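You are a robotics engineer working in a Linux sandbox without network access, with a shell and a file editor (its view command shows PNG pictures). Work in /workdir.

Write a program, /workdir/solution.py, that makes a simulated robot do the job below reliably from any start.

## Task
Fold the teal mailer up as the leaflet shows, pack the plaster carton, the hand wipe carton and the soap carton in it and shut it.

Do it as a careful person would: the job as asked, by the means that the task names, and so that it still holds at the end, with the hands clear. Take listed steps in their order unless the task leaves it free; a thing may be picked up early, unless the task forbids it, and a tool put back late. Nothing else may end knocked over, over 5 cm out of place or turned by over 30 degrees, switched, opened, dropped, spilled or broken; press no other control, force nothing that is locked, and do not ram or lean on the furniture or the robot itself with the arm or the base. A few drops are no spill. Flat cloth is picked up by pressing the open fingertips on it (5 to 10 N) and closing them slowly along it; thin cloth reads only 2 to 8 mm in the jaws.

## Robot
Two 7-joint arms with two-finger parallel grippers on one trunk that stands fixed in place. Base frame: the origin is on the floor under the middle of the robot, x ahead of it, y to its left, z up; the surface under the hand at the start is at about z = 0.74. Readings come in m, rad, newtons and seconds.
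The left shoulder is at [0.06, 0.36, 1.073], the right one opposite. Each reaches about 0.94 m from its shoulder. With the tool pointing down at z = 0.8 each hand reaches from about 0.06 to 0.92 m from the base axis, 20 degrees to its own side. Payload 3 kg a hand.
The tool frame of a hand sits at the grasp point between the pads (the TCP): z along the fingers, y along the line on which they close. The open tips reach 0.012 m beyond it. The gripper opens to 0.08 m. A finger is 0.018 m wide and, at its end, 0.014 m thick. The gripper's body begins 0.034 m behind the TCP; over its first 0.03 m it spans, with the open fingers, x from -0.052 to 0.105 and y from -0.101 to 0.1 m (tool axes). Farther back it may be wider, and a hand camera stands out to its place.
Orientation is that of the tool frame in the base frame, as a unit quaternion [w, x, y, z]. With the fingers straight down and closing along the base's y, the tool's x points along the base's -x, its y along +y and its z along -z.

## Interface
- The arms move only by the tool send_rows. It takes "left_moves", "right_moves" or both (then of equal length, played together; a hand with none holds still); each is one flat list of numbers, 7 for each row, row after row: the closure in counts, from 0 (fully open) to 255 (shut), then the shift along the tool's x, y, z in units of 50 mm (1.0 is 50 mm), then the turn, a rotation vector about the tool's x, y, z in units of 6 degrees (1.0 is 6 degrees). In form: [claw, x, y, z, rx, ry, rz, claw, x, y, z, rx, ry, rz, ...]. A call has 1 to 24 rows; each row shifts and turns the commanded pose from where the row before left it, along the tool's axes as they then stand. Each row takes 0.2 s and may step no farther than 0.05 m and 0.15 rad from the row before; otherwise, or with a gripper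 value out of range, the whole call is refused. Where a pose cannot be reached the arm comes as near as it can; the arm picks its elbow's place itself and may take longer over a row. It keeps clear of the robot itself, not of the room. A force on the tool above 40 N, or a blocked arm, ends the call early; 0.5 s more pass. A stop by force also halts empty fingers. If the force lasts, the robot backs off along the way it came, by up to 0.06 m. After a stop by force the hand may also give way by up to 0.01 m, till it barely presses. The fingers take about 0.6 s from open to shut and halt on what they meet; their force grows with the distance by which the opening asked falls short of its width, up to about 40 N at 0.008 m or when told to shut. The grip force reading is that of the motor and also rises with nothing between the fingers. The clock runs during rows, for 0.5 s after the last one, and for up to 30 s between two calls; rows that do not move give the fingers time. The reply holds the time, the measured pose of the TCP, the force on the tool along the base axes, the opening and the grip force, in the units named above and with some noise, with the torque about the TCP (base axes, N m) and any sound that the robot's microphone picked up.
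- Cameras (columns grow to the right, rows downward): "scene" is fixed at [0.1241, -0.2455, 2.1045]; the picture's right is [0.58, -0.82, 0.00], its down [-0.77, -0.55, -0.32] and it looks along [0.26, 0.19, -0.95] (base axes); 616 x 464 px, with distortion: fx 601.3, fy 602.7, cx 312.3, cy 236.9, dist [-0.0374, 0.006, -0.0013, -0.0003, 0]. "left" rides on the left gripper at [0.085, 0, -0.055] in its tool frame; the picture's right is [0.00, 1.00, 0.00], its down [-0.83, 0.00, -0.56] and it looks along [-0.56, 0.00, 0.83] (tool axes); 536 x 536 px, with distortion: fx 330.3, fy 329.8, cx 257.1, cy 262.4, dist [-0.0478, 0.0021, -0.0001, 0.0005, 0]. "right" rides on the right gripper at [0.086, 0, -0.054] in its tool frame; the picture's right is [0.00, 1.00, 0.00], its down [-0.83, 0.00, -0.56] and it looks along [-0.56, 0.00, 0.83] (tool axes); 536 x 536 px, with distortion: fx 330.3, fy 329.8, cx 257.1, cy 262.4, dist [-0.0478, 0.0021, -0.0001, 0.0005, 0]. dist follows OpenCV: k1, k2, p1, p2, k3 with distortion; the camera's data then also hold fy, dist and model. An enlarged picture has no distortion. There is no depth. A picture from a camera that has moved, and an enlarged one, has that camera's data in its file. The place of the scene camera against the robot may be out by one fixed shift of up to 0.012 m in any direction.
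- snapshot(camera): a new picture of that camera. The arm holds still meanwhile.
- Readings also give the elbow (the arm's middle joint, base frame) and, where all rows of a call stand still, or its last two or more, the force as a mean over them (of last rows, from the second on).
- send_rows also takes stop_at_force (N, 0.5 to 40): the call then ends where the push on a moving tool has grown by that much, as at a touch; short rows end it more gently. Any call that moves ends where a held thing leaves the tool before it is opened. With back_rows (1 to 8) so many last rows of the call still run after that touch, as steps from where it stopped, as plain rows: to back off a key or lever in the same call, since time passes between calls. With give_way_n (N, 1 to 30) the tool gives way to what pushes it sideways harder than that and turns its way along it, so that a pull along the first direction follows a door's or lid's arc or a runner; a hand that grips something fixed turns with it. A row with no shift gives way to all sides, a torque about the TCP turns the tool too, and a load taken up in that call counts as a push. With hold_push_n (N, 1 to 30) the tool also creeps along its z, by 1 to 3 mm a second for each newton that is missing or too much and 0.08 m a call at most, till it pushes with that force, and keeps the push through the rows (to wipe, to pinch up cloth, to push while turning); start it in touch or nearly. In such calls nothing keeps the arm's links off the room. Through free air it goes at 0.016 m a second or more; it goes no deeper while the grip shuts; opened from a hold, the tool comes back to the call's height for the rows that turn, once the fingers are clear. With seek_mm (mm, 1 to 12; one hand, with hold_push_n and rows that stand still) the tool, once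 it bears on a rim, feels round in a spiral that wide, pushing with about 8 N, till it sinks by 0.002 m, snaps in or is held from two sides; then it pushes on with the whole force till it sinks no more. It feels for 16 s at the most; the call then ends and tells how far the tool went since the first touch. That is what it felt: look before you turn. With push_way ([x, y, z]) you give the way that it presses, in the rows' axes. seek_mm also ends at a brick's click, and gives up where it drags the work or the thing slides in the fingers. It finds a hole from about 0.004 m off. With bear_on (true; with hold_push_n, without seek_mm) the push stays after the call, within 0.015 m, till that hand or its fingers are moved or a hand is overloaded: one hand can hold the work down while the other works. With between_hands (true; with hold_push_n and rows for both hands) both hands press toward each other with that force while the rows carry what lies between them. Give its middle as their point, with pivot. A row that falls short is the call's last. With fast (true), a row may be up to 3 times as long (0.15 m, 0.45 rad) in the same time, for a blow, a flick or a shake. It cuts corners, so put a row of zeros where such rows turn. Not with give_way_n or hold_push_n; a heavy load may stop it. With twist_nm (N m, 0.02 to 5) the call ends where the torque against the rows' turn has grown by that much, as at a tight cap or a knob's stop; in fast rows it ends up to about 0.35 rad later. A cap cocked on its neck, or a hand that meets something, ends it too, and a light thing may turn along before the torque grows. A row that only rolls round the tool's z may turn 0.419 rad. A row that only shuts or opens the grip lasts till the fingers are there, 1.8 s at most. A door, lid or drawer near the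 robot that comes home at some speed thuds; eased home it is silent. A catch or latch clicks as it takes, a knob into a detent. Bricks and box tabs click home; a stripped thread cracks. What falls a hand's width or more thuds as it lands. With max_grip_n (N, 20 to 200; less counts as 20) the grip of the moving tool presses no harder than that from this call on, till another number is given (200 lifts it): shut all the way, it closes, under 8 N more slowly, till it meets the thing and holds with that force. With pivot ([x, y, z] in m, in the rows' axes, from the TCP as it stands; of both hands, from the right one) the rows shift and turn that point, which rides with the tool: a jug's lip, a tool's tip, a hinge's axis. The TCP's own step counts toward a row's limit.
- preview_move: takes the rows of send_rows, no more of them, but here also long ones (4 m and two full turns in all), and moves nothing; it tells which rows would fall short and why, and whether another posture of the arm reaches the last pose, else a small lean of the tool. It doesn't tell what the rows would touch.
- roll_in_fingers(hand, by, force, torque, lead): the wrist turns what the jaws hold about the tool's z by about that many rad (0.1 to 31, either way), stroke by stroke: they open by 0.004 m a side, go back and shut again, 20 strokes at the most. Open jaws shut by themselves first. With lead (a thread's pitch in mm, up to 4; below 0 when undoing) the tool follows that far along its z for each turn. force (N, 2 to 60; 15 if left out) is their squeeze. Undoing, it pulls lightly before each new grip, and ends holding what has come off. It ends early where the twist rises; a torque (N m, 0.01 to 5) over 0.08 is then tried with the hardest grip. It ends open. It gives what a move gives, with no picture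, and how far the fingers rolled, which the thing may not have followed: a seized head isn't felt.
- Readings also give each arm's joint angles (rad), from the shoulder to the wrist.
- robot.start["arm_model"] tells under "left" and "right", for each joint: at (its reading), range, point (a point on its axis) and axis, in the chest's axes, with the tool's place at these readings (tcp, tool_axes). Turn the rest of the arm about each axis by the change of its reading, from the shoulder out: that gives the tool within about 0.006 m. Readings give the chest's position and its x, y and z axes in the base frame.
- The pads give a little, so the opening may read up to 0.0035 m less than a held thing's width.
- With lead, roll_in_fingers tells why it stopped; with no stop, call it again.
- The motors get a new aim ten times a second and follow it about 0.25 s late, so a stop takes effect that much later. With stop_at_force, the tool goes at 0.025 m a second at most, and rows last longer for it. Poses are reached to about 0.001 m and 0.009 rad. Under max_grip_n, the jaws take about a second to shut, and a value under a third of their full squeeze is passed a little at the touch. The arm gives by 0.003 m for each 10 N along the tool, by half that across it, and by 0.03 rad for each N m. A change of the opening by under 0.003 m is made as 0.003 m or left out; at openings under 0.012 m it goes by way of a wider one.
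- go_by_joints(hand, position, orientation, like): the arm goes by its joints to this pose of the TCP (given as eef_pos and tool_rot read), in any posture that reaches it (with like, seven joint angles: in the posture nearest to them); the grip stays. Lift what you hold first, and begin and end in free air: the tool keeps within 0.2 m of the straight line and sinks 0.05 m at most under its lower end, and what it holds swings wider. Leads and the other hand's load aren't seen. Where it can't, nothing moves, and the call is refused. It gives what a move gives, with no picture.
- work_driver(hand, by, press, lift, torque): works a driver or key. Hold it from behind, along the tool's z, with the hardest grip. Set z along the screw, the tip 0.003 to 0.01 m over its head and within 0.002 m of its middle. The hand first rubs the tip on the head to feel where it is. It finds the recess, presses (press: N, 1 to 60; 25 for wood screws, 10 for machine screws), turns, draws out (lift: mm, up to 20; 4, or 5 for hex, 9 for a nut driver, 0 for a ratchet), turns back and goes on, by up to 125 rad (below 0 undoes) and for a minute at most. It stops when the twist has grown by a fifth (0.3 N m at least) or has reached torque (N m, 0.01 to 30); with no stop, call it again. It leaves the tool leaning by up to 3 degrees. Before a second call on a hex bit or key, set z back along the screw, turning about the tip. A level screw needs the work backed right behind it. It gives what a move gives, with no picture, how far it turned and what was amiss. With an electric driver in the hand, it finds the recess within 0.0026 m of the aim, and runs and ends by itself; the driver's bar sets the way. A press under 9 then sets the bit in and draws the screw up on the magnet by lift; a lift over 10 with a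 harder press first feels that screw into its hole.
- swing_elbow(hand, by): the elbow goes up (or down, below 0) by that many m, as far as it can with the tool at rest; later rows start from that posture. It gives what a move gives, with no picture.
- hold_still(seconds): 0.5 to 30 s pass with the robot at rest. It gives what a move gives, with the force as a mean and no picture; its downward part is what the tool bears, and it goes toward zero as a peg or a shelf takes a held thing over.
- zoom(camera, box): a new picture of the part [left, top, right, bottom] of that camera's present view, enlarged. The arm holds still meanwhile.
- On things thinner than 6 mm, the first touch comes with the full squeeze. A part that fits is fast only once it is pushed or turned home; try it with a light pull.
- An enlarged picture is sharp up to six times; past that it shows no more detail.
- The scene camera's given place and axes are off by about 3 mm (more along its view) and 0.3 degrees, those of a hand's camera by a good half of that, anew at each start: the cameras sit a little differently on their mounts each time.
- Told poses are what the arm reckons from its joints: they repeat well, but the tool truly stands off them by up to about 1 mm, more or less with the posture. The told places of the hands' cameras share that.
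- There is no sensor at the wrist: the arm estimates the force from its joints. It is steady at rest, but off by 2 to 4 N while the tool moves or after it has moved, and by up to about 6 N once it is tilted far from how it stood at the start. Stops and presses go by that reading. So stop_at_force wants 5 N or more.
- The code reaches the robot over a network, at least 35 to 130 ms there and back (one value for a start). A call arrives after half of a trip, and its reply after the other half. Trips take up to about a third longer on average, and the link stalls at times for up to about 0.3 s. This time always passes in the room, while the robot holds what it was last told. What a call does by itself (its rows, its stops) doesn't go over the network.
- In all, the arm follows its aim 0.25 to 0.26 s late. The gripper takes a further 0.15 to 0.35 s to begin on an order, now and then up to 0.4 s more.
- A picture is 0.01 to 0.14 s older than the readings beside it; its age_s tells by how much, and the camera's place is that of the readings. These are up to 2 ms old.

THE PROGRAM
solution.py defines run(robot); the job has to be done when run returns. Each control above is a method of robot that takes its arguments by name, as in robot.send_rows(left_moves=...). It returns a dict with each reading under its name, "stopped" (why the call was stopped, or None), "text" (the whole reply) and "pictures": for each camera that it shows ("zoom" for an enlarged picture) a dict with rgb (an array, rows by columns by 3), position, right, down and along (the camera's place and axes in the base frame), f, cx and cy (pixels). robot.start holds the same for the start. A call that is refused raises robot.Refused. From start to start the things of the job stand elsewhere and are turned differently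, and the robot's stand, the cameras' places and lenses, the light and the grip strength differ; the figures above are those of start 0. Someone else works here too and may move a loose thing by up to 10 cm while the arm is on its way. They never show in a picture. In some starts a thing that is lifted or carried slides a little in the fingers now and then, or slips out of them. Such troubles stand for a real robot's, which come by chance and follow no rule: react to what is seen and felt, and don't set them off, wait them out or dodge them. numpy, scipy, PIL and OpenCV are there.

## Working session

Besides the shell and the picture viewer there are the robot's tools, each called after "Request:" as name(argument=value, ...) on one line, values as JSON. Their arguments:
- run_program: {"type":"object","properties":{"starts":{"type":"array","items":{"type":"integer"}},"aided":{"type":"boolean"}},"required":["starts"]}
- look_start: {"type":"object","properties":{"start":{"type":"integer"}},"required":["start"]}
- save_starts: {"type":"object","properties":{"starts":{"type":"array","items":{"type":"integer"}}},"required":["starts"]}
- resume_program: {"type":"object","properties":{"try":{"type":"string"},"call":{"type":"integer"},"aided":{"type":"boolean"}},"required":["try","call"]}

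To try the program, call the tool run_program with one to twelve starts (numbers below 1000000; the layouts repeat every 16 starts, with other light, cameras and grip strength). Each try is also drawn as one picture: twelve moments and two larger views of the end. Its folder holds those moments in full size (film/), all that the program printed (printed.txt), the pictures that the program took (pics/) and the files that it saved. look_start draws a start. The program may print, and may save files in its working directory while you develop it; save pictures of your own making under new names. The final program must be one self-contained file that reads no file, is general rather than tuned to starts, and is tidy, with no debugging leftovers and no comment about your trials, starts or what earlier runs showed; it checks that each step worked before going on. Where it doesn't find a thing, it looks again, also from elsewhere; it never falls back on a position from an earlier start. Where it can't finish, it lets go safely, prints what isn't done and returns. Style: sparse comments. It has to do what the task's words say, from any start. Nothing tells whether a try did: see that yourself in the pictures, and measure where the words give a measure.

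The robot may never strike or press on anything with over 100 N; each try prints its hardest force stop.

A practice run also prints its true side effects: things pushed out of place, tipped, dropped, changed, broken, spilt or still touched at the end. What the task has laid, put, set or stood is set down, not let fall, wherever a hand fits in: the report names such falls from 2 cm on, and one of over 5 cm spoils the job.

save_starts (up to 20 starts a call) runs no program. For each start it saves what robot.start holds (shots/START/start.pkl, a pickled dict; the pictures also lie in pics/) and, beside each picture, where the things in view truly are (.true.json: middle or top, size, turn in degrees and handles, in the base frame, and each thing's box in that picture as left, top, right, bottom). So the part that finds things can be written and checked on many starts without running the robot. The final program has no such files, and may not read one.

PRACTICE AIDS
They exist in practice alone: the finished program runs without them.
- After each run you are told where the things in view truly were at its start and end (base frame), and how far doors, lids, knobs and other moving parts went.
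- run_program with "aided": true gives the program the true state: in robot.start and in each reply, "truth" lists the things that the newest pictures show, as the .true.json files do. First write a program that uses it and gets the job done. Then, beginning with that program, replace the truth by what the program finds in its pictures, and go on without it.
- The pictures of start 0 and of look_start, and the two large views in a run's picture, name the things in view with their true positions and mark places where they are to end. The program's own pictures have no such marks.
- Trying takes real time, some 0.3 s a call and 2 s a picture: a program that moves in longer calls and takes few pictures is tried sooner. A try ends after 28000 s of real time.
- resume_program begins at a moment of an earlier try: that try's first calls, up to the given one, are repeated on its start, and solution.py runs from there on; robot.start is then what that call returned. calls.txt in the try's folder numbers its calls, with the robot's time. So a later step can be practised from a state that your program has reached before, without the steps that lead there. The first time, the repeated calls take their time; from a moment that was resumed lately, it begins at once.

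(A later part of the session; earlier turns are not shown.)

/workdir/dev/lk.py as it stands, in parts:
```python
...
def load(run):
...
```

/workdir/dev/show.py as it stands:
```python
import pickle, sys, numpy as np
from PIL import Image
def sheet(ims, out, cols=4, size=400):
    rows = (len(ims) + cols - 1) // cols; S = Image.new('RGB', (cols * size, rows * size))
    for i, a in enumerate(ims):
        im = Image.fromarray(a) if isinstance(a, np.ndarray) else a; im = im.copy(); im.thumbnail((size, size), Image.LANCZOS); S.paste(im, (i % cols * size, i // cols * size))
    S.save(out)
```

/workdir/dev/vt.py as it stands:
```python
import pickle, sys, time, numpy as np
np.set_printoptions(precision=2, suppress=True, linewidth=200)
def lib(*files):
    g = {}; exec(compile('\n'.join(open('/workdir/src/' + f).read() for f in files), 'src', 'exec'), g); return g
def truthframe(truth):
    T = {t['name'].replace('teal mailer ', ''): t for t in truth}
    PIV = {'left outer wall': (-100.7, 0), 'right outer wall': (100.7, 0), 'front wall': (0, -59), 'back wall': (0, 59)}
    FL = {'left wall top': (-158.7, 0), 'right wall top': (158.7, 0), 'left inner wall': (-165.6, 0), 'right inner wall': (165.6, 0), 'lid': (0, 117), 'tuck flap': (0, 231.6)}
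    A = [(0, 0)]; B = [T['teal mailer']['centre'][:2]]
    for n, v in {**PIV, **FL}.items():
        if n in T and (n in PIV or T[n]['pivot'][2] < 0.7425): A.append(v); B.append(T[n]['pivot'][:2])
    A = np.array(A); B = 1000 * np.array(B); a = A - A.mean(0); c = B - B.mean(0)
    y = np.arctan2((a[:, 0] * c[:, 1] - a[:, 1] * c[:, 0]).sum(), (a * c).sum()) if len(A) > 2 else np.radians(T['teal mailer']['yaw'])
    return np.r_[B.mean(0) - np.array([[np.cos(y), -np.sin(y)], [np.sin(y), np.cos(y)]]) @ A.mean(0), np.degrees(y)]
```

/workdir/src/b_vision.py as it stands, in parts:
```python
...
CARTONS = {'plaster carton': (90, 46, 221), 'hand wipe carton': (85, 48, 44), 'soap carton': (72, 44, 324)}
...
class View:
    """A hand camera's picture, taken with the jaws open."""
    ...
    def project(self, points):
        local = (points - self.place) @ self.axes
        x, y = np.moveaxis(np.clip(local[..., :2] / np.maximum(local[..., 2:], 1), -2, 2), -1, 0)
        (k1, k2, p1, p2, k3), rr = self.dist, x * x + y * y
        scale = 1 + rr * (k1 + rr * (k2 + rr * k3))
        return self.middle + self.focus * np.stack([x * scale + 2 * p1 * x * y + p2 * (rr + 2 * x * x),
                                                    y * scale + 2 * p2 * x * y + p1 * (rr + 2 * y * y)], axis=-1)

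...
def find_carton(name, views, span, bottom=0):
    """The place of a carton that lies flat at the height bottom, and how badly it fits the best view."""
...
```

View /workdir/tmp/a.png

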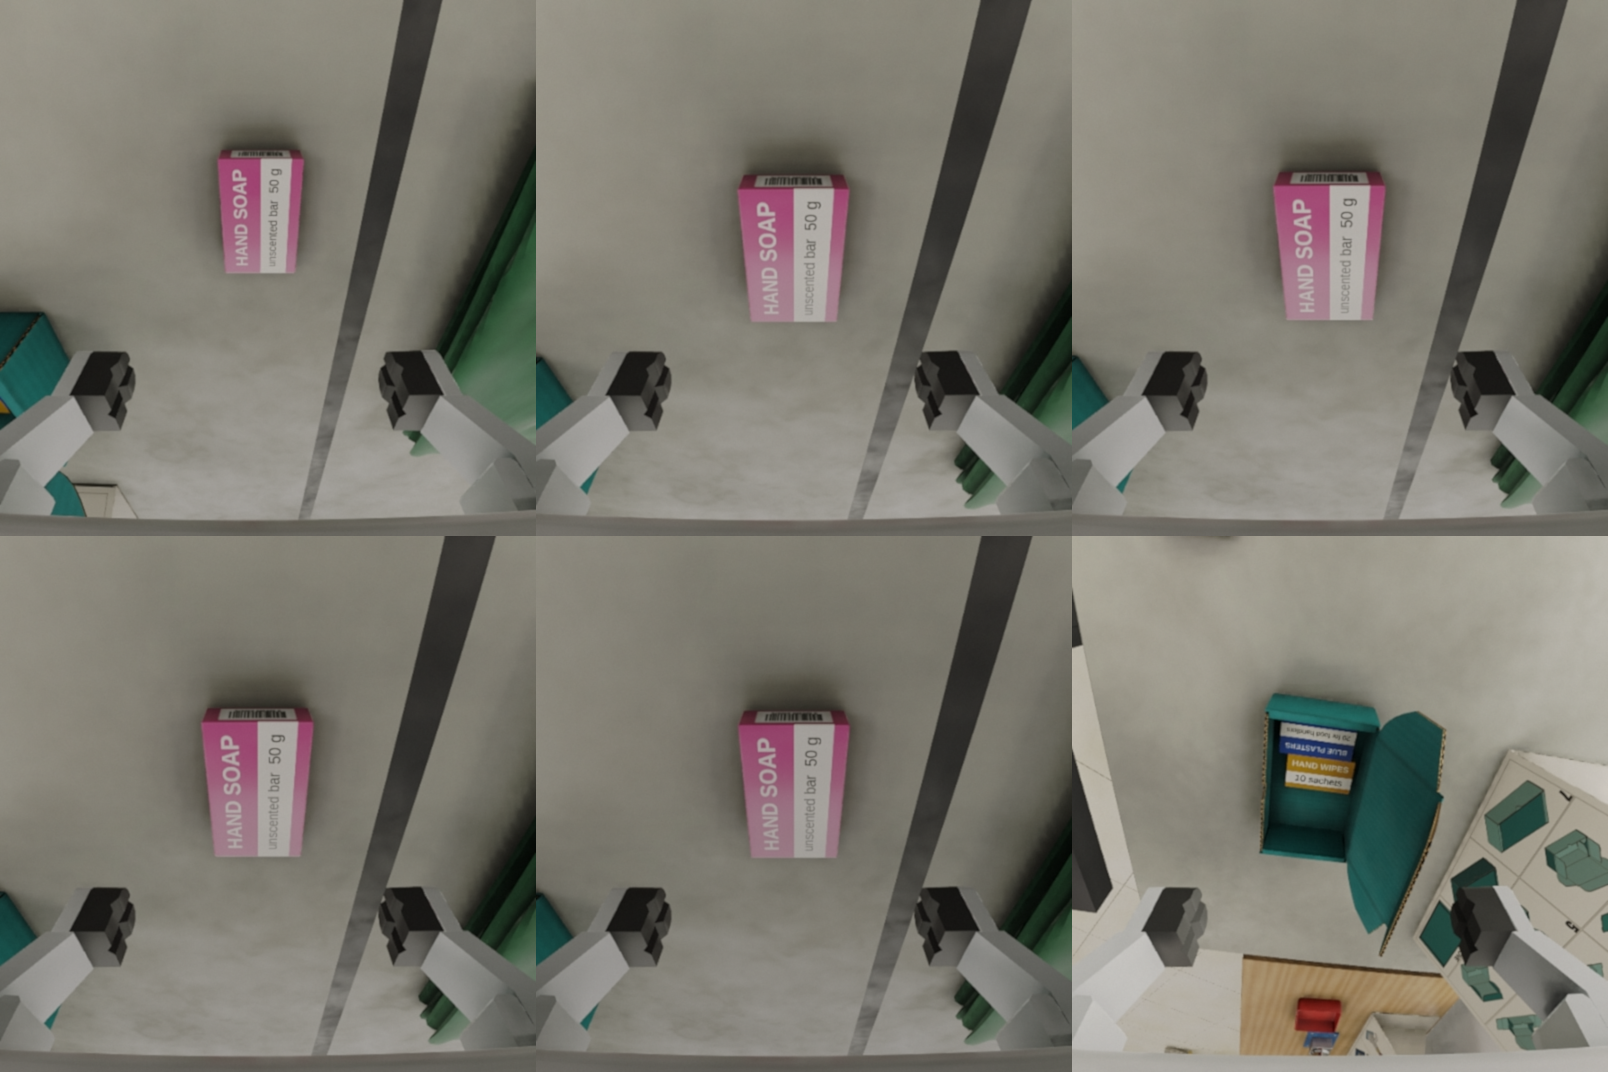

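```bash
cd /workdir; sed -n 1,75p src/b_vision.py; cat dev/ev.py | head -30
```

```text
# name: (length, width, hue)
CARTONS = {'plaster carton': (90, 46, 221), 'hand wipe carton': (85, 48, 44), 'soap carton': (72, 44, 324)}
CARTON_HEIGHT = 17
SIDES = (1, -1)


def cut_pattern():
    """name: (parent, a point of the crease on one of the axes, outline in the flat blank)."""
    def mirror(half):
        return half + [(-x, y) for x, y in half[::-1]]

    tuck_corner = [(65.3 + 20 * cos(a), 264 + 20 * sin(a)) for a in (0, 30, 60, 90)]
    thumb_notch = [(10.5, -117.3), (7.5, -110), (1, -107)]
    panels = {'floor': (None, None, mirror([(100.7, -59), (100.7, 59)])),
              'front': ('floor', (0, -59), mirror([(97.3, -59), (97.3, -117.3)] + thumb_notch)),
              'back': ('floor', (0, 59), mirror([(97.3, 59), (97.3, 117)])),
              'lid': ('back', (0, 117), mirror([(89.5, 117), (89.5, 231.6)])),
              'tuck': ('lid', (0, 231.6), mirror([(85.3, 231.6)] + tuck_corner))}
    ear = [(97.3, 63), (149, 63), (153, 67), (153, 99.6), (128, 113.4), (97.3, 116)]
    wing = [(89.5, 120.5), (100.5, 123), (113, 132), (127, 148.5), (139, 168), (139, 208.4), (89.5, 226)]
    for s in SIDES:
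        for name, parent, outline in (
                ('front ear', 'front', [(x, -y) for x, y in ear]), ('back ear', 'back', ear), ('wing', 'lid', wing),
                ('outer', 'floor', [(100.7, -60.4), (158.7, -60.4), (158.7, 60.4), (100.7, 60.4)]),
                ('top', ('outer', s), [(158.7, -57), (165.6, -56.6), (165.6, 56.6), (158.7, 57)]),
                ('inner', ('top', s), [(165.6, -56.6), (222.8, -53.5), (222.8, 53.5), (165.6, 56.6)])):
            panels[name, s] = parent, (s * outline[0][0], 0), [(s * x, y) for x, y in outline]
    return panels


class Pattern:
    """The flat blank as a map of its panels and as short pieces of their rims."""

    def __init__(self):
        self.panels = cut_pattern()
        self.names = list(self.panels)
        self.map, rims = np.full((1300, 1300), -1, np.int16), []
        for index, (_, _, outline) in enumerate(self.panels.values()):
            outline = np.array([(x, y, 0.0) for x, y in outline])
            cv2.fillPoly(self.map, [np.int32(16 * (2 * outline[:, :2] + 650))], index, shift=4)
            turn = np.sign(cv2.contourArea(np.float32(outline[:, :2]), oriented=True))
            for a, b in zip(outline, np.roll(outline, -1, axis=0)):
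                length = np.linalg.norm(b - a)
                n, out = int(length / 7) + 1, np.cross(b - a, (0, 0, turn)) / length
                rims += [(index, *(a + (b - a) * (k + 0.5) / n), *((b - a) / n / 2), *out) for k in range(n)]
        rims = np.array(rims)
        self.owner, self.point, self.half, self.out = rims[:, 0].astype(int), rims[:, 1:4], rims[:, 4:7], rims[:, 7:]
        self.cut = self.panel_at(self.point + 0.9 * self.out) < 0
        self.slit = self.cut & (self.panel_at(self.point + 4.5 * self.out) >= 0)
        self.ends = np.flatnonzero(np.diff(self.owner)) + 1

    def panel_at(self, points):
        column, row = np.moveaxis(np.clip(2 * points[..., :2] + 650.5, 0, 1299).astype(int), -1, 0)
        return self.map[row, column]


PATTERN = Pattern()
CREASES = [name for name in PATTERN.names[1:] if name[0] != 'top']
RANGES = {name: {'lid': (-45, 105), 'inner': (-20, 186), 'front ear': (-100, 105)}.get(
    name if isinstance(name, str) else name[0], (-20, 105)) for name in CREASES}
FACE = np.array([0, 0, 1.5])


class Mailer:
    """Where the mailer lies and how far each crease is folded; an inner wall's angle includes its wall top's."""

    def __init__(self, frame, fold=None):
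        self.frame, self.fold = frame, dict(fold or dict.fromkeys(CREASES, 0.0))

    def changed(self, shift=(0, 0, 0), turns=()):
        x, y, _ = self.frame.origin
        return Mailer(Frame(x + shift[0], y + shift[1], self.frame.yaw + shift[2]),
                      {name: angle + dict(turns).get(name, 0) for name, angle in self.fold.items()})

    def locked(self, side):
"""ev.py RUN.. [next|prev] [zero]: locate against truth."""
import sys; sys.path.insert(0, '/workdir/dev')
from lk import *
from multiprocessing import Pool
cv2.setNumThreads(1)
def one(a):
    run, n, mode, zero = a; l, shots, views, prior, true = case(run, n, zero); LL = load(run)['looks']; k = [x['shots'][-1] for x in LL].index(n)
    if true is None: return None
    if mode == 'next':
        if k + 1 >= len(LL): return None
        prior = Mailer(true.frame, LL[k + 1]['prior'][3])
    if mode == 'prev':
        if k == 0 or not LL[k - 1]['true']: return None
        prior = Mailer(prior.frame, LL[k - 1]['true'][3])
    t0 = time.time(); m = locate(prior, views); dt = time.time() - t0
    if m is None: return '%s@%d LOST' % (run, n), None
    d = true.frame.local(m.frame.origin)[:2]; dy = wrap(m.frame.yaw - true.frame.yaw); seen = l['true'][4]
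    err = {k: m.fold[k] - true.fold[k] for k in m.fold}
    return '%s@%d %.0fs q%s tilt%d e%s %.1f ' % (run, n, dt, '%.2f' % agreement(m, views), l['true'][5], d.round(1), dy) + ' '.join('%s%s%.0f%+.0f' % (short(k), '=' if k in seen else '?', true.fold[k], e) for k, e in err.items() if abs(e) > THR), (*d, dy)
THR = 5.5
if __name__ == '__main__':
    A = sys.argv[1:]; mode = ([a for a in A if a in ('next', 'prev')] + [''])[0]; jobs = []
    for a in A:
        if a[0].isdigit():
            run, _, r = a.partition('@'); lo, _, hi = r.partition('-')
            jobs += [(run, l['shots'][-1], mode, 'zero' in A) for l in load(run)['looks'] if int(lo or 0) <= l['shots'][-1] <= int(hi or lo or 9999)]
    with Pool(2) as p: R = [r for r in p.map(one, jobs, 1) if r]
    for s, e in R:
        if 'quiet' not in A or e is None or max(map(abs, e[:2])) > 2.2 or abs(e[2]) > 0.8 or '=' in s: print(s)
    E = np.array([e for _, e in R if e is not None]); print(len(R), 'mean', E.mean(0), 'rms', np.sqrt((E ** 2).mean(0)), 'max', abs(E).max(0))
```

```bash
cd /workdir; grep -n "^class View" -A52 src/b_vision.py; cat dev/lk.py
```

```text
117:class View:
118-    """A hand camera's picture, taken with the jaws open."""
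119-
120-    def __init__(self, picture, hand, mount):
121-        self.hand = hand
122-        self.told = 1000 * np.array(picture['position']) - TABLE, np.column_stack(
123-            [picture['right'], picture['down'], picture['along']])
124-        self.remount(mount)
125-        self.focus = np.array([picture['f'], picture.get('fy', picture['f'])])
126-        self.middle, self.dist = np.array([picture['cx'], picture['cy']]), picture.get('dist', np.zeros(5))
127-        rgb = picture['rgb'].astype(np.float32)
128-        bright, dim = rgb.max(axis=2), rgb.min(axis=2)
129-        self.rgb = rgb = rgb * np.float32(0.55 / np.median(rgb[(dim > 0.75 * bright) & (bright > 60)], axis=0))
130-        self.hsv = cv2.cvtColor(cv2.GaussianBlur(rgb, (0, 0), 0.7), cv2.COLOR_RGB2HSV)
131-        grid = np.dstack(np.indices(rgb.shape[:2], float)[::-1])
132-        x, y = np.moveaxis((grid - self.middle) / self.focus, 2, 0)
133-        fingers = (y > 0.23) & (abs(x) > 0.32) | (y > 0.71)
134-        self.clear = cv2.erode(np.uint8(~fingers), np.ones((7, 7)), borderValue=0)
135-        self.teal = cv2.GaussianBlur(np.maximum(rgb[..., 1:].min(axis=2) - rgb[..., 0], 0), (0, 0), 0.7)
136-        self.tint = self.teal / (self.hsv[..., 2] + 0.02)
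137-        self.blot = self.coloured(187, 16, 0.3) * self.clear
138-        # Teal at the back of the table counts for little: the leaflet there has teal drawings.
139-        weight = np.where(self.ground(grid.reshape(-1, 2))[:, 0] > 820, 0.15, 1).reshape(x.shape)
140-        self.vote = np.clip((self.tint - 0.27) / 0.1, -1, weight * self.coloured(187, 20, 0)) * self.clear
141-
142-    def remount(self, mount):
143-        """Apply the camera's own shift and turn on its mount."""
144-        place, axes = self.told
145-        self.place = place + axes @ mount[:3]
146-        self.axes = axes @ Rotation.from_rotvec(mount[3:], degrees=True).as_matrix()
147-
148-    def coloured(self, hue, spread, saturation):
149-        h, s, v = np.moveaxis(self.hsv, 2, 0)
150-        return np.uint8((abs(wrap(h - hue)) < spread) & (s > saturation) & (v > 0.05))
151-
152-    def project(self, points):
153-        local = (points - self.place) @ self.axes
154-        x, y = np.moveaxis(np.clip(local[..., :2] / np.maximum(local[..., 2:], 1), -2, 2), -1, 0)
155-        (k1, k2, p1, p2, k3), rr = self.dist, x * x + y * y
156-        scale = 1 + rr * (k1 + rr * (k2 + rr * k3))
157-        return self.middle + self.focus * np.stack([x * scale + 2 * p1 * x * y + p2 * (rr + 2 * x * x),
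158-                                                    y * scale + 2 * p2 * x * y + p1 * (rr + 2 * y * y)], axis=-1)
159-
160-    def ground(self, pixels, z=0):
161-        flat = cv2.undistortPoints(((pixels - self.middle) / self.focus)[:, None], np.eye(3), np.array(self.dist))[:, 0]
162-        rays = np.column_stack([flat, np.ones(len(flat))]) @ self.axes.T
163-        return self.place + rays * (z - self.place[2]) / np.minimum(rays[:, 2:], -1e-3)
164-
165-
166-def sketch(placed, view, scale=1):
167-    """Draw the teal that a view should show. Also returns the rim pieces in sight and their ways to the camera."""
168-    def pixels(panels, points):
169-        return np.int32(16 * scale * view.project(carried(placed, panels, points)))
import sys, os; sys.path.insert(0, '/workdir/dev')
from vt import *
from show import sheet
G = lib('a_base.py', 'b_vision.py', 'c_poses.py'); globals().update(G)
def short(n): return n[0].upper() if isinstance(n, str) else 'lr'[n[1] > 0] + ''.join(w[0] for w in n[0].split())
_c = {}
def load(run):
    if run not in _c:
        d = [x for x in os.listdir('/workdir/runs') if x.startswith(run.split('_')[0]) and (('_' not in run) or x.endswith('start' + run.split('_')[1]))][0]
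        _c[run] = pickle.load(open('/workdir/runs/%s/log.pkl' % d, 'rb'))
        for l in _c[run]['looks']:
            for f in (l['prior'][3], l['true'][3] if l['true'] else {}):
                for sd in (1, -1):
                    if ('top', sd) in f: f['inner', sd] += f.pop(('top', sd))
                if max(f['inner', 1], f['inner', -1]) > 160: f['front'] = f['back'] = 89.5
    return _c[run]
def case(run, n, zero=False):
    L = load(run); l = [l for l in L['looks'] if l['shots'][-1] == n][0]
    shots = [s for s in L['shots'] if s['n'] in l['shots']]
    views = [View(s['pic'], s['cam'], np.array(l['mounts'][s['cam']]) * (not zero)) for s in shots]
    return l, shots, views, Mailer(Frame(*l['prior'][:3]), l['prior'][3]), l['true'] and Mailer(Frame(*l['true'][:3]), l['true'][3])
def crop(shot, view, m, overlays=(), size=440, im=None):
    px = view.project(m.rims()); c = (px.min(0) + px.max(0)) / 2; r = (px.max(0) - px.min(0)).max() / 2 + 12; k = size / 2 / r
    im = shot['pic']['rgb'] if im is None else im
    im = cv2.warpAffine(im, np.array([[k, 0, size / 2 - k * c[0]], [0, k, size / 2 - k * c[1]]]), (size, size), flags=cv2.INTER_CUBIC)
    for o, col in zip(overlays, ((255, 0, 0), (255, 255, 0))):
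        for p in view.project(carried(o.placed(), *match_edges(o, view, 3)[:2])): cv2.circle(im, tuple(np.int32(16 * (k * (p - c) + size / 2))), 16, col, -1, cv2.LINE_AA, 4)
    return im
if __name__ == '__main__':
    ims = []
    for a in sys.argv[1:]:
        run, n = a.split('@'); l, shots, views, prior, true = case(run, int(n))
        ims += [crop(s, v, true, size=380) for s, v in zip(shots, views)]
    sheet(ims, '/workdir/tmp/lk.png', 4, 380)
```

```bash
cd /workdir; cat > dev/cm.py <<'EOF'
import sys; sys.path.insert(0, '/workdir/dev')
from lk import *
import glob
from multiprocessing import Pool
cv2.setNumThreads(1)
TH = (0.22, 0.16, 0.12, 0.09)
def one(d):
    L = pickle.load(open(d + '/log.pkl', 'rb')); out = []
    if not L['looks']: return out
    l = L['looks'][0]
    real = View.coloured
    for s in L['shots']:
        v = View(s['pic'], s['cam'], np.array(l['mounts'][s['cam']]))
        near = v.place[2] < 200
        if not near and s['n'] > 20: continue
        for name in CARTONS:
            r = []
            for th in TH:
                v.coloured = lambda h, sp, sa: real(v, h, sp, th)
                f, m = find_carton(name, [v], l['span'])
                r.append((m, *(f.origin[:2] if f else (0, 0))))
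            r = np.array(r)
            if not np.isfinite(r[0, 0]): 
                if np.isfinite(r[-1, 0]): out.append((d, s['n'], name, 'ghost', r))
                continue
            px = v.project(np.array([[*r[0, 1:], 17]]))[0]
            if near and not (abs(px[0] - 260) < 60 and 150 < px[1] < 330): continue
            out.append((d, s['n'], name, 'near' if near else 'far', r))
    return out
if __name__ == '__main__':
    D = sorted(x[:-8] for x in glob.glob('/workdir/runs/0[89]*/log.pkl') if x.split('/')[3][:3] >= '082')
    with Pool(3) as p: R = sum(p.map(one, D, 1), [])
    pickle.dump(R, open('/workdir/tmp/cm.pkl', 'wb'))
    np.set_printoptions(precision=2, suppress=True)
    for name in CARTONS:
        for kind in ('near', 'far'):
            M = np.array([r[4][:, 0] for r in R if r[2] == name and r[3] == kind])
            print(name, kind, len(M), 'med', np.median(M, 0), 'q90', np.quantile(M, 0.9, 0), 'q98', np.quantile(M, 0.98, 0), '>3', (M > 3).sum(0))
        print(' ghosts', np.sum([np.isfinite(r[4][:, 0]) for r in R if r[2] == name and r[3] == 'ghost'], 0))
EOF
nproc; time OMP_NUM_THREADS=1 python3 dev/cm.py
```

```text
2
plaster carton near 90 med [0.33 0.24 0.27 0.34] q90 [0.93 0.84 3.66 5.52] q98 [12.44  9.92 11.89 10.2 ] >3 [ 8  8 10 11]
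plaster carton far 60 med [1.5  0.97 0.73 0.94] q90 [24.64 21.87 21.02 19.4 ] q98 [36.65 31.28 30.99 28.23] >3 [22 20 20 24]
 ghosts [  0   1  48 155]
hand wipe carton near 99 med [0.25 0.26 0.4  0.58] q90 [4.13 5.8  6.14 5.56] q98 [13.31 13.06 11.84 11.61] >3 [11 12 12 12]
hand wipe carton far 66 med [0.69 0.65 0.85 1.21] q90 [14.26 13.6  13.37 13.1 ] q98 [39.83 39.5  39.24 39.04] >3 [12 12 12 13]
 ghosts [ 0  8 16 85]
soap carton near 138 med [1.47 1.16 0.99 0.9 ] q90 [4.32 1.47 1.3  1.2 ] q98 [13.42 15.26 14.59 15.52] >3 [56  7  7  7]
soap carton far 59 med [1.32 0.76 0.74 0.98] q90 [10.22  9.69  9.23  9.15] q98 [22.53 21.21 20.84 20.1 ] >3 [17 14 12 11]
 ghosts 0.0
real	1m55.193s
user	3m29.256s
sys	0m6.658s
```

```bash
cd /workdir; python3 - <<'EOF'
import pickle, numpy as np
np.set_printoptions(precision=1, suppress=True)
R=pickle.load(open('tmp/cm.pkl','rb'))
K={'plaster carton':1,'hand wipe carton':0,'soap carton':2}
for d,n,name,kind,r in R:
    if kind=='near' and r[K[name],0]>1.6: print(d[-12:],n,name,r[:,0],r[K[name],1:])
EOF
cd runs/092_start2002; cut -c1-100 looks.txt | tail -12;  grep  "STOP" moves.txt | cut -c1-200;  awk '$1>310 && $1<400' moves.txt | grep -v "views\|fold_wing\|leave_front" | cut -c1-150
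```

```text
s/084_start4 269 hand wipe carton [14.9 13.6 14.8 14.5] [ 580.7 -118.5]
s/084_start4 287 soap carton [12.9 12.8 16.1 12.7] [ 582.9 -139.3]
/085_start15 273 plaster carton [12.9  9.2  9.5 10.8] [552.5 -38.7]
/085_start15 291 hand wipe carton [ 9.5 12.6 15.3  9.5] [ 562.  -101.2]
/085_start15 309 soap carton [14.9 15.1 12.2 15.5] [567.8 -98.2]
s/085_start2 253 plaster carton [12.3 12.3 12.1  7.5] [564.4 -38.6]
s/085_start2 271 hand wipe carton [14.2 14.5  9.8 13.5] [ 573.6 -103.3]
s/085_start2 289 soap carton [15.4 16.6 13.3 15.7] [ 573.3 -113.8]
/086_start19 59 soap carton [2.  1.8 1.6 1.5] [689.  235.2]
/086_start19 281 plaster carton [ 8.  14.1 13.7  9.6] [567.1 -66.9]
/086_start19 299 hand wipe carton [13.3  8.9  9.1  9.1] [ 572.  -112.6]
/086_start19 317 soap carton [11.7 14.9 14.9 12.1] [ 579.8 -137.9]
/086_start22 281 plaster carton [14.   8.5  8.7 10. ] [560.5 -39.9]
/086_start22 299 hand wipe carton [12.7 13.  10.4 11.3] [576.2 -92.2]
/086_start22 317 soap carton [12.7 15.9 16.1 16.2] [ 581.8 -127.3]
/086_start23 253 plaster carton [ 7.1  7.1 11.8  7.4] [550.7   9.6]
/086_start23 271 hand wipe carton [8.5 9.4 9.2 8.6] [557.1 -44.9]
/086_start23 289 soap carton [16.1 16.2 13.3 16. ] [575.  -71.1]
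/086_start28 268 plaster carton [ 7.4  7.3  7.6 12.4] [557.2  44.8]
/086_start28 286 hand wipe carton [9.5 9.6 9.2 9.3] [564.7  -8. ]
/086_start28 304 soap carton [11.4 14.3 14.5 11.4] [593.6 -24. ]
/090_start22 341 hand wipe carton [11.7 11.5 11.7 11.5] [ 516.8 -118.7]
/090_start22 343 plaster carton [5.8 5.8 5.8 5.7] [ 539.6 -141.3]
/090_start22 343 hand wipe carton [4.  3.9 3.6 3.4] [ 542.2 -100.8]
/090_start22 347 plaster carton [3.3 3.5 3.4 3.4] [ 546.1 -141.8]
/090_start22 347 hand wipe carton [10.6 10.2 10.4 10.5] [ 517.2 -117.7]
92_start4004 280 hand wipe carton [4.7 5.7 6.5 5.4] [ 558.9 -367.4]
look@306 t638 (552 -71 -84.9)  q0.88 1s
look@322 t663 (552 -70 -84.9)  q0.88 1s
look@336 t686 (551 -69 -85.0)  q0.89 1s
look@350 t708 (551 -65 -84.9)  q0.89 1s
look@370 t738 (551 -54 -85.0)  q0.89 1s
look@388 t768 (551 -54 -85.1)  q0.89 1s
look@399 t788 (533 -80 -89.3)  q0.89 2s
look@418 t836 (538 -78 -88.4) L=-1 rw=93 q0.93 2s
look@442 t891 (542 -77 -88.2) lw=94 q0.93 2s
look@453 t912 (512 -29 -20.2) L=-6 q0.85 2s
look@461 t930 (513 -26 -18.9) L=31 q0.88 2s
look@477 t970 (510 -32 -15.9) L=91 T=90 q0.93 1s
116 t232 hoist:1109 l[ 50 248  35] e1.7 F[0 1 0] o3 r[-50 -34  16] e5.8 F[ 0  1 -1] o0 STOP stopped in row 1 (right hand): the force on the tool passed its limit at 40 N (the reading
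134 t267 fold_back:1146 l[-50  72  56] e38.7 F[-2  0  1] o0 r[-50 -35  16] e5.7 F[0 0 1] o1 STOP stopped in row 3 (right hand): the force on the tool passed its limit at 40 N (the reading
317 t656 pack:1289 r[100   9  94] e80.1 F[ 1 -1  0] o0 STOP stopped in row 6 (right hand): the held thing left the tool; the commanded pose is now the
328 t673 <genexpr>:197 r[140   7  73] e46.5 F[-1 -1  1] o60 STOP stopped in row 4 (right hand): the force on the tool changed by as much as was asked; the 
329 t674 <genexpr>:197 r[141   7  73] e46.5 F[ 1 -1  3] o60 STOP stopped in row 3 (right hand): the force on the tool changed by as much as was asked; the 
330 t675 <genexpr>:197 r[141   8  73] e46.4 F[1 0 4] o60 STOP stopped in row 3 (right hand): the force on the tool changed by as much as was asked; the 
342 t694 <genexpr>:197 r[142   7  73] e46.5 F[ 1 -1  3] o60 STOP stopped in row 4 (right hand): the force on the tool changed by as much as was asked; the 
343 t696 <genexpr>:197 r[142   7  73] e46.3 F[ 0 -1  3] o60 STOP stopped in row 3 (right hand): the force on the tool changed by as much as was asked; the 
344 t697 <genexpr>:197 r[142   8  73] e46.3 F[0 0 4] o60 STOP stopped in row 3 (right hand): the force on the tool changed by as much as was asked; the 
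356 t718 <genexpr>:197 r[147   6  54] e27.1 F[1 1 0] o60 STOP stopped in row 8 (right hand): the force on the tool changed by as much as was asked; the 
357 t719 <genexpr>:197 r[147   7  54] e27.1 F[0 0 2] o60 STOP stopped in row 3 (right hand): the force on the tool changed by as much as was asked; the 
421 t848 hold_front:1161 l[-221  140   96] e1.1 F[0 0 1] o0 r[ 25 -59  50] e8.4 F[1 1 3] o36 STOP stopped in row 5 (right hand): the force on the tool passed its limit at 40 N (the reading
424 t852 hold_front:1162 l[-221  140   96] e0.1 F[-2  1  1] o0 r[ 24 -59  44] e2.5 F[ 0 -1  2] o4 STOP stopped in row 1 (right hand): the force on the tool passed its limit at 40 N (the reading
311 t646 pick:953 r[318 113  78] e1.2 F[ 0  0 -1] o60
312 t649 <genexpr>:197 r[318 113  21] e1.6 F[ 0  1 -1] o60
313 t651 pick:956 r[318 113  21] e1.6 F[0 1 0] o46
314 t652 pick:959 r[318 112  49] e1.0 F[-1  1 -1] o46
315 t654 pack:1283 r[261   5  49] e1.6 F[-1  0 -1] o46
317 t656 pack:1289 r[100   9  94] e80.1 F[ 1 -1  0] o0 STOP stopped in row 6 (right hand): the held thing left the tool; the commanded pose is now the
318 t657 let_go:244 l[-408  -66  299] e1.5 F[ 0 -3 -2] o80 r[100   8  94] e0.4 F[ 1 -1  0] o0
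319 t660 let_go:252 r[100   8 270] e0.5 F[ 0 -1 -1] o0
323 t668 pick:941 l[-409  -66  298] e2.4 F[-2 -1 -1] o80 r[139   8 130] e0.7 F[ 0 -2 -1] o80
325 t670 pick:949 r[141   7  85] e0.5 F[0 0 0] o80
327 t672 pick:953 r[142   7  78] e1.3 F[0 1 0] o60
328 t673 <genexpr>:197 r[140   7  73] e46.5 F[-1 -1  1] o60 STOP stopped in row 4 (right hand): the force on the tool changed by as much as was asked;
329 t674 <genexpr>:197 r[141   7  73] e46.5 F[ 1 -1  3] o60 STOP stopped in row 3 (right hand): the force on the tool changed by as much as was asked;
330 t675 <genexpr>:197 r[141   8  73] e46.4 F[1 0 4] o60 STOP stopped in row 3 (right hand): the force on the tool changed by as much as was asked; th
331 t677 let_go:244 l[-409  -66  298] e2.4 F[-1 -2 -2] o80 r[141   7  73] e0.6 F[ 1 -1  3] o60
332 t679 let_go:249 r[141   7  73] e0.7 F[ 0  0 -1] o72
333 t683 let_go:252 r[140   7 269] e2.1 F[ 0 -1 -1] o72
337 t690 pick:941 l[-410  -67  299] e3.1 F[ 0 -2 -1] o80 r[140   9 130] e1.0 F[-1  0 -1] o80
339 t692 pick:949 r[142   7  85] e0.8 F[ 0  1 -1] o80
341 t693 pick:953 r[143   8  78] e0.6 F[0 0 0] o60
342 t694 <genexpr>:197 r[142   7  73] e46.5 F[ 1 -1  3] o60 STOP stopped in row 4 (right hand): the force on the tool changed by as much as was asked;
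343 t696 <genexpr>:197 r[142   7  73] e46.3 F[ 0 -1  3] o60 STOP stopped in row 3 (right hand): the force on the tool changed by as much as was asked;
344 t697 <genexpr>:197 r[142   8  73] e46.3 F[0 0 4] o60 STOP stopped in row 3 (right hand): the force on the tool changed by as much as was asked; th
345 t698 let_go:244 l[-410  -67  299] e2.7 F[ 0 -3  0] o80 r[143   8  73] e0.8 F[0 0 4] o60
346 t701 let_go:249 r[142   7  74] e0.9 F[ 0 -1  0] o72
347 t705 let_go:252 r[141   8 270] e2.6 F[-1  0 -1] o72
351 t712 pick:941 l[-407  -66  300] e0.7 F[-2  0 -1] o80 r[144   8 129] e1.1 F[0 0 0] o80
353 t714 pick:949 r[146   7  84] e1.3 F[1 0 0] o80
355 t716 pick:953 r[147   6  78] e1.3 F[ 0 -1  0] o60
356 t718 <genexpr>:197 r[147   6  54] e27.1 F[1 1 0] o60 STOP stopped in row 8 (right hand): the force on the tool changed by as much as was asked; th
357 t719 <genexpr>:197 r[147   7  54] e27.1 F[0 0 2] o60 STOP stopped in row 3 (right hand): the force on the tool changed by as much as was asked; th
358 t721 <genexpr>:197 r[147   7  27] e1.0 F[ 2 -1  3] o60
359 t723 pick:956 r[147   7  27] e1.1 F[ 1 -1  3] o46
360 t724 pick:959 r[147   7  48] e1.1 F[-1  0 -1] o46
361 t725 pack:1283 r[260   3  49] e0.9 F[-1 -1  0] o46
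363 t728 pack:1289 r[30  7 55] e0.4 F[ 1  0 -1] o46
364 t731 <genexpr>:197 r[-11   8  34] e1.0 F[ 0 -1  0] o46
365 t733 pack:1291 r[-11   8  34] e0.9 F[ 1 -1  0] o55
366 t734 pack:1293 r[-11   7  89] e0.7 F[ 0  0 -1] o55
371 t743 pick:941 l[-271 -176  131] e1.2 F[-1 -1 -1] o80 r[ 388 -136  301] e2.5 F[-1  0  0] o80
373 t745 pick:949 l[-270 -173   85] e0.6 F[-1 -2 -1] o80
375 t746 pick:953 l[-270 -173   79] e0.9 F[-1 -1  0] o56
376 t750 <genexpr>:197 l[-270 -172   21] e0.8 F[ 0 -3  0] o56
377 t751 pick:956 l[-270 -172   21] e1.0 F[-1 -2 -1] o43
378 t752 pick:959 l[-270 -172   49] e1.3 F[-1 -2 -3] o43
379 t756 pack:1283 l[-259    4   48] e0.8 F[-1 -3  0] o43
381 t759 pack:1289 l[41  6 56] e1.9 F[-3 -3 -1] o43
382 t760 <genexpr>:197 l[41  6 40] e5.5 F[-2 -2  8] o43
383 t762 pack:1291 l[41  6 41] e5.8 F[-1 -2  0] o52
384 t763 pack:1293 l[41  6 91] e1.6 F[-2 -2  0] o52
389 t772 hold_front:1159 l[-23 -90 113] e1.7 F[-2 -1  1] o36 r[ 388 -138  300] e3.1 F[-1 -1 -1] o0
390 t774 hold_front:1161 l[-23 -59  43] e1.8 F[ 0 -2 -1] o36
391 t776 hold_front:1162 l[-23 -59  43] e1.9 F[ 0 -2 -1] o3
392 t777 hold_front:1163 l[-23 -59  43] e3.6 F[-1 -2  4] o3
393 t781 carry:1172 l[ -4 -80  43] e2.1 F[-1 -3  1] o3
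```

```bash
cd /workdir/runs; cat 088_start132/printed.txt; cut -c1-140 088_start132/moves.txt | head -40; sed -n '/look@26\|look@28\|look@30/p' 092_start2002/looks.txt | cut -c1-80; cd 092_start2002; python3 - <<'EOF'
import pickle, numpy as np, cv2
L=pickle.load(open('log.pkl','rb'))
S={s['n']:s for s in L['shots']}
ims=[S[n]['pic']['rgb'][100:436,100:436] for n in (306,322,370,388)]
L=pickle.load(open('../091_start125/log.pkl','rb'))
S={s['n']:s for s in L['shots']}
ims+=[S[n]['pic']['rgb'][100:436,100:436] for n in (285,303,321,371)]
cv2.imwrite('/workdir/tmp/a.png', cv2.cvtColor(np.vstack([np.hstack(ims[:4]),np.hstack(ims[4:])]),cv2.COLOR_RGB2BGR))
EOF
```

```text
clock: 567.0
left_eef_pos: [0.4496, 0.2878, 1.0398]
left_tool_rot: [-0.002, 0.642, 0.766, -0.001]
left_contact_force: [0.0, 1.2, 0.8]
left_wrist_torque: [0.09, 0.26, -0.14]
left_opening: 0.0799
left_grasp_force: 0.0
left_joint angles: [-1.627, 1.131, 2.026, 2.506, -0.955, 1.468, -0.447]
left_elbow: [0.119, 0.6341, 1.2401]
right_eef_pos: [0.5304, -0.0725, 0.8361]
right_tool_rot: [0.001, 0.0, 1.0, 0.0]
right_contact_force: [-0.4, 0.9, -0.2]
right_wrist_torque: [-0.13, -0.19, 0.05]
right_opening: 0.0
right_grasp_force: 20.2
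right_joint angles: [-0.684, 1.171, 1.319, 2.107, -1.333, 1.164, 1.321]
right_elbow: [0.342, -0.487, 1.177]
right joints allow a turn about the tool's z of: [2.269, -4.887]
chest position: [-0.0003, 0.0001, 1.073]
chest axes: [[1.0, 0.0, 0.0], [0.0, 1.0, 0.0001], [0.0, -0.0001, 1.0]]
stopped in row 1 (right hand): the held thing left the tool; the commanded pose is now t
[0.533, -0.072, 0.751] -180.0
[532.9 -71.3  26.3] [ 0.9 -0.5  3.2]
44.2 25.4
44.2 [[0.532, -0.071, 0.775]]
look@268 t566 (549 -71 -85.4)  q0.92 2s
look@288 t608 (552 -71 -84.9) lfe=90 lo=90 li=180 q0.89 2s
look@306 t638 (552 -71 -84.9)  q0.88 1scut: 088_start132/moves.txt: No such file or directory
```

View /workdir/tmp/a.png

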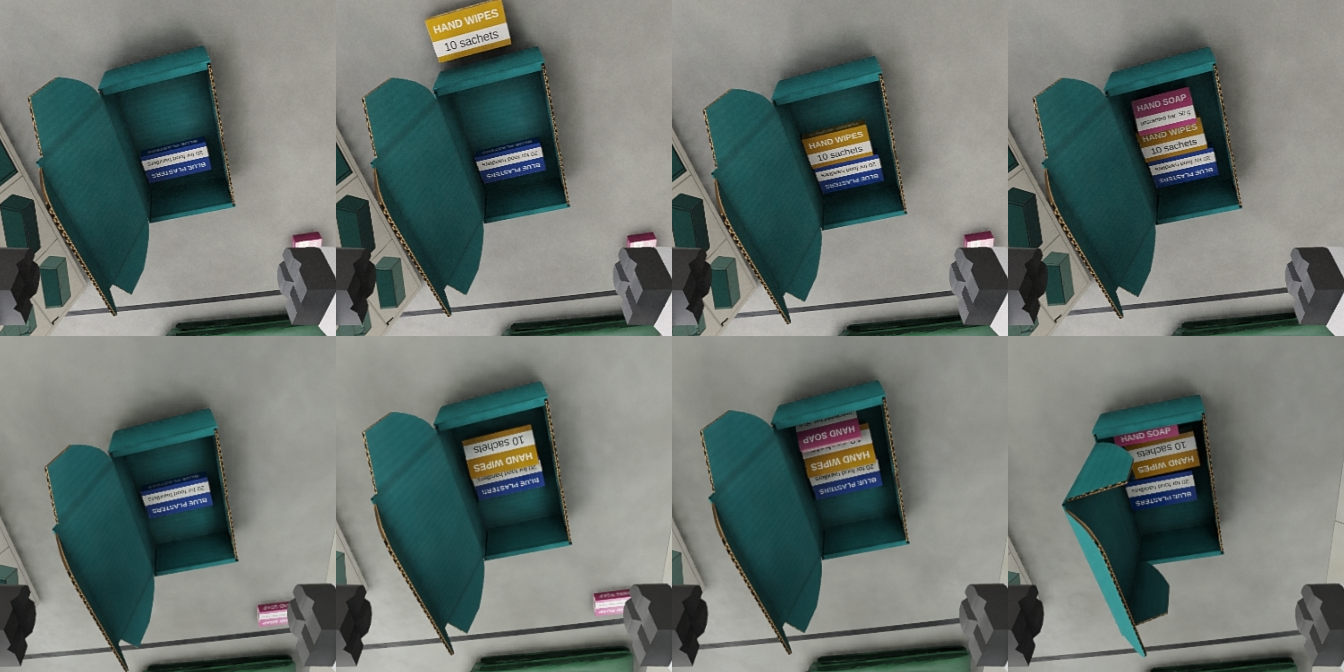

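```bash
cd /workdir/runs/092_start3003; python3 - <<'EOF'
import pickle, numpy as np, cv2
L=pickle.load(open('log.pkl','rb'))
S={s['n']:s for s in L['shots']}
print(sorted(S)[-40:])
ims=[cv2.resize(S[n]['pic']['rgb'][130:380,130:380],(400,400),interpolation=cv2.INTER_CUBIC) for n in (322,360,371,379,397,414,413,429)]
cv2.imwrite('/workdir/tmp/a.png', cv2.cvtColor(np.vstack([np.hstack(ims[:4]),np.hstack(ims[4:])]),cv2.COLOR_RGB2BGR))
EOF
grep -h shut_lid ../092_start6006/moves.txt ../092_start1001/moves.txt| cut -c1-120;  grep -n "def steering_spot" -B12 -A12 /workdir/src/c_poses.py; grep -n "def on_front" -A8 /workdir/src/c_poses.py
```

```text
[288, 290, 296, 303, 304, 306, 308, 314, 321, 322, 340, 341, 359, 360, 370, 371, 378, 379, 396, 397, 413, 414, 428, 429, 431, 432, 447, 448, 462, 463, 478, 479, 481, 482, 496, 497, 511, 512, 526, 527]
395 t779 shut_lid:1337 l[ 13  99 137] e1.1 F[1 1 0] o0 r[  95 -394  300] e1.7 F[2 1 1] o0
396 t780 shut_lid:1338 l[13 84 35] e0.8 F[1 2 1] o0
397 t781 shut_lid:1339 l[13 75 35] e1.2 F[0 1 0] o0
398 t785 shut_lid:1341 l[14 75 35] e1.2 F[2 1 0] o0 r[  0  -4 223] e1.0 F[1 1 0] o42
399 t790 shut_lid:1345 l[14 77 35] e1.4 F[1 5 1] o0 r[  1 -30 114] e1.8 F[ 1 -4  4] o43
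400 t792 shut_lid:1345 l[14 76 35] e1.3 F[1 3 1] o0 r[  0 -40  92] e1.3 F[1 0 4] o43
401 t792 shut_lid:1347 l[14 76 35] e1.3 F[1 3 1] o0 r[  0 -40  90] e1.8 F[0 0 5] o43
402 t795 shut_lid:1348 l[14 76 35] e1.0 F[1 1 0] o0 r[  0 -53  82] e0.9 F[1 2 2] o73
403 t796 shut_lid:1349 l[14 76 35] e1.0 F[1 1 0] o0 r[  0 -63  66] e0.8 F[3 1 2] o73
404 t798 shut_lid:1350 l[14 76 35] e1.0 F[1 1 0] o0 r[  0 -64  58] e0.8 F[4 1 2] o73
405 t803 shut_lid:1351 l[14 76 35] e1.0 F[1 1 0] o0 r[  0 -64  58] e0.7 F[3 1 2] o73
406 t806 shut_lid:1352 l[13 94 47] e0.6 F[ 1  1 -1] o0 r[  0 -74 110] e1.2 F[ 1  1 -1] o73
404 t878 shut_lid:1337 l[ 13 101 136] e1.2 F[ 1  0 -1] o0 r[  79 -398  301] e0.9 F[-1 -1  0] o0
405 t879 shut_lid:1338 l[13 87 34] e2.2 F[1 0 0] o0
406 t880 shut_lid:1339 l[13 79 34] e2.9 F[0 1 0] o0
407 t884 shut_lid:1341 l[13 79 34] e2.5 F[1 1 0] o0 r[  0 -12 219] e0.8 F[-1 -3  0] o42
408 t890 shut_lid:1345 l[13 79 34] e3.2 F[0 4 1] o0 r[  1 -31 110] e2.7 F[ 1 -6  4] o42
409 t891 shut_lid:1345 l[13 78 34] e2.0 F[ 2  1 -1] o0 r[  0 -40  92] e1.5 F[-2 -3  4] o42
410 t892 shut_lid:1347 l[13 79 34] e2.4 F[2 1 0] o0 r[  0 -40  90] e1.9 F[ 0 -3  4] o42
411 t894 shut_lid:1348 l[13 79 34] e2.4 F[2 1 0] o0 r[  1 -53  82] e1.4 F[-2 -2  2] o72
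412 t896 shut_lid:1349 l[13 79 34] e2.4 F[ 2  1 -1] o0 r[  1 -64  66] e1.3 F[-1 -3  1] o72
413 t897 shut_lid:1350 l[13 79 34] e2.4 F[ 2  1 -1] o0 r[  1 -64  58] e1.7 F[-1 -3  3] o72
414 t903 shut_lid:1351 l[13 79 34] e2.4 F[ 2  1 -1] o0 r[  1 -64  58] e1.5 F[-2 -3  2] o72
415 t905 shut_lid:1352 l[13 97 45] e2.5 F[ 1 -1 -2] o0 r[  1 -75 109] e1.4 F[-1 -2 -1] o72
88-    """Shut fingers on the foot of the tuck flap: pushing there bears the box down, so that it does not slide."""
89-    y, z = tuck_spot(slope, tuck, 15, gap + 9 * abs(sin(slope + tuck - 152)))
90-    return box.pose((0, y, z) - TIP[2] * BACKING[:, 2], BACKING)
91-
92-
93-def tuck_spot(slope, tuck, radius, gap=0):
94-    """The y and z of a point off the outside of the tuck flap, with the lid at slope."""
95-    way, gap = slope + tuck, gap + 1.5
96-    return np.array([60 + 114.6 * cos(slope) + radius * cos(way) + gap * sin(way),
97-                     59.5 + 114.6 * sin(slope) + radius * sin(way) - gap * cos(way)])
98-
99-
100:def steering_spot(slope, tuck, radius, gap=0):
101-    """Where the inner corner of the front fingertip is when that fingertip touches the tuck flap."""
102-    return tuck_spot(slope, tuck, radius, gap + max(0, 14 * sin(208 - slope - tuck)))
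103-
104-
105-def over_lid(box, spot, jaws, finger=-1, lean=28):
106-    """Open jaws leaning to the front, the inner corner of the front (-1) or the rear (1) fingertip at spot."""
107-    along, across = np.array([0, sin(lean), -cos(lean)]), np.array([0, cos(lean), sin(lean)])
108-    return box.pose((0, *spot) - finger * jaws / 2 * across - TIP[2] * along, rz(3) @ tool(along, (-1, 0, 0)))
109-
110-
111-def in_nook(blank, pair, side, gap, z, turn=45):
112-    """Shut fingers, set slantwise, in one of two opposite nooks of the flat blank between an ear and a side flap."""
40:def on_front(box, side, angle, lift=0, out=40, aside=1):
41-    """Jaws across the front wall, set and leaning away from the side that is worked on."""
42-    axes = rx(90 - angle) @ ry(-side * 20 * aside) @ upright(90 + 90 * side)
43-    return box.pose((-side * (10 + 40 * aside), -59 - out * cos(angle), 1.5 + out * sin(angle) + lift), axes)
44-
45-
46-def behind_ear(box, side, wall, wall_angle, angle):
47-    """Shut fingers on the outer face of an ear; wall is -1 for the front and 1 for the back, under the wing."""
48-    early = np.interp(angle, [30, 110], [1, 0]) * (wall > 0)
```

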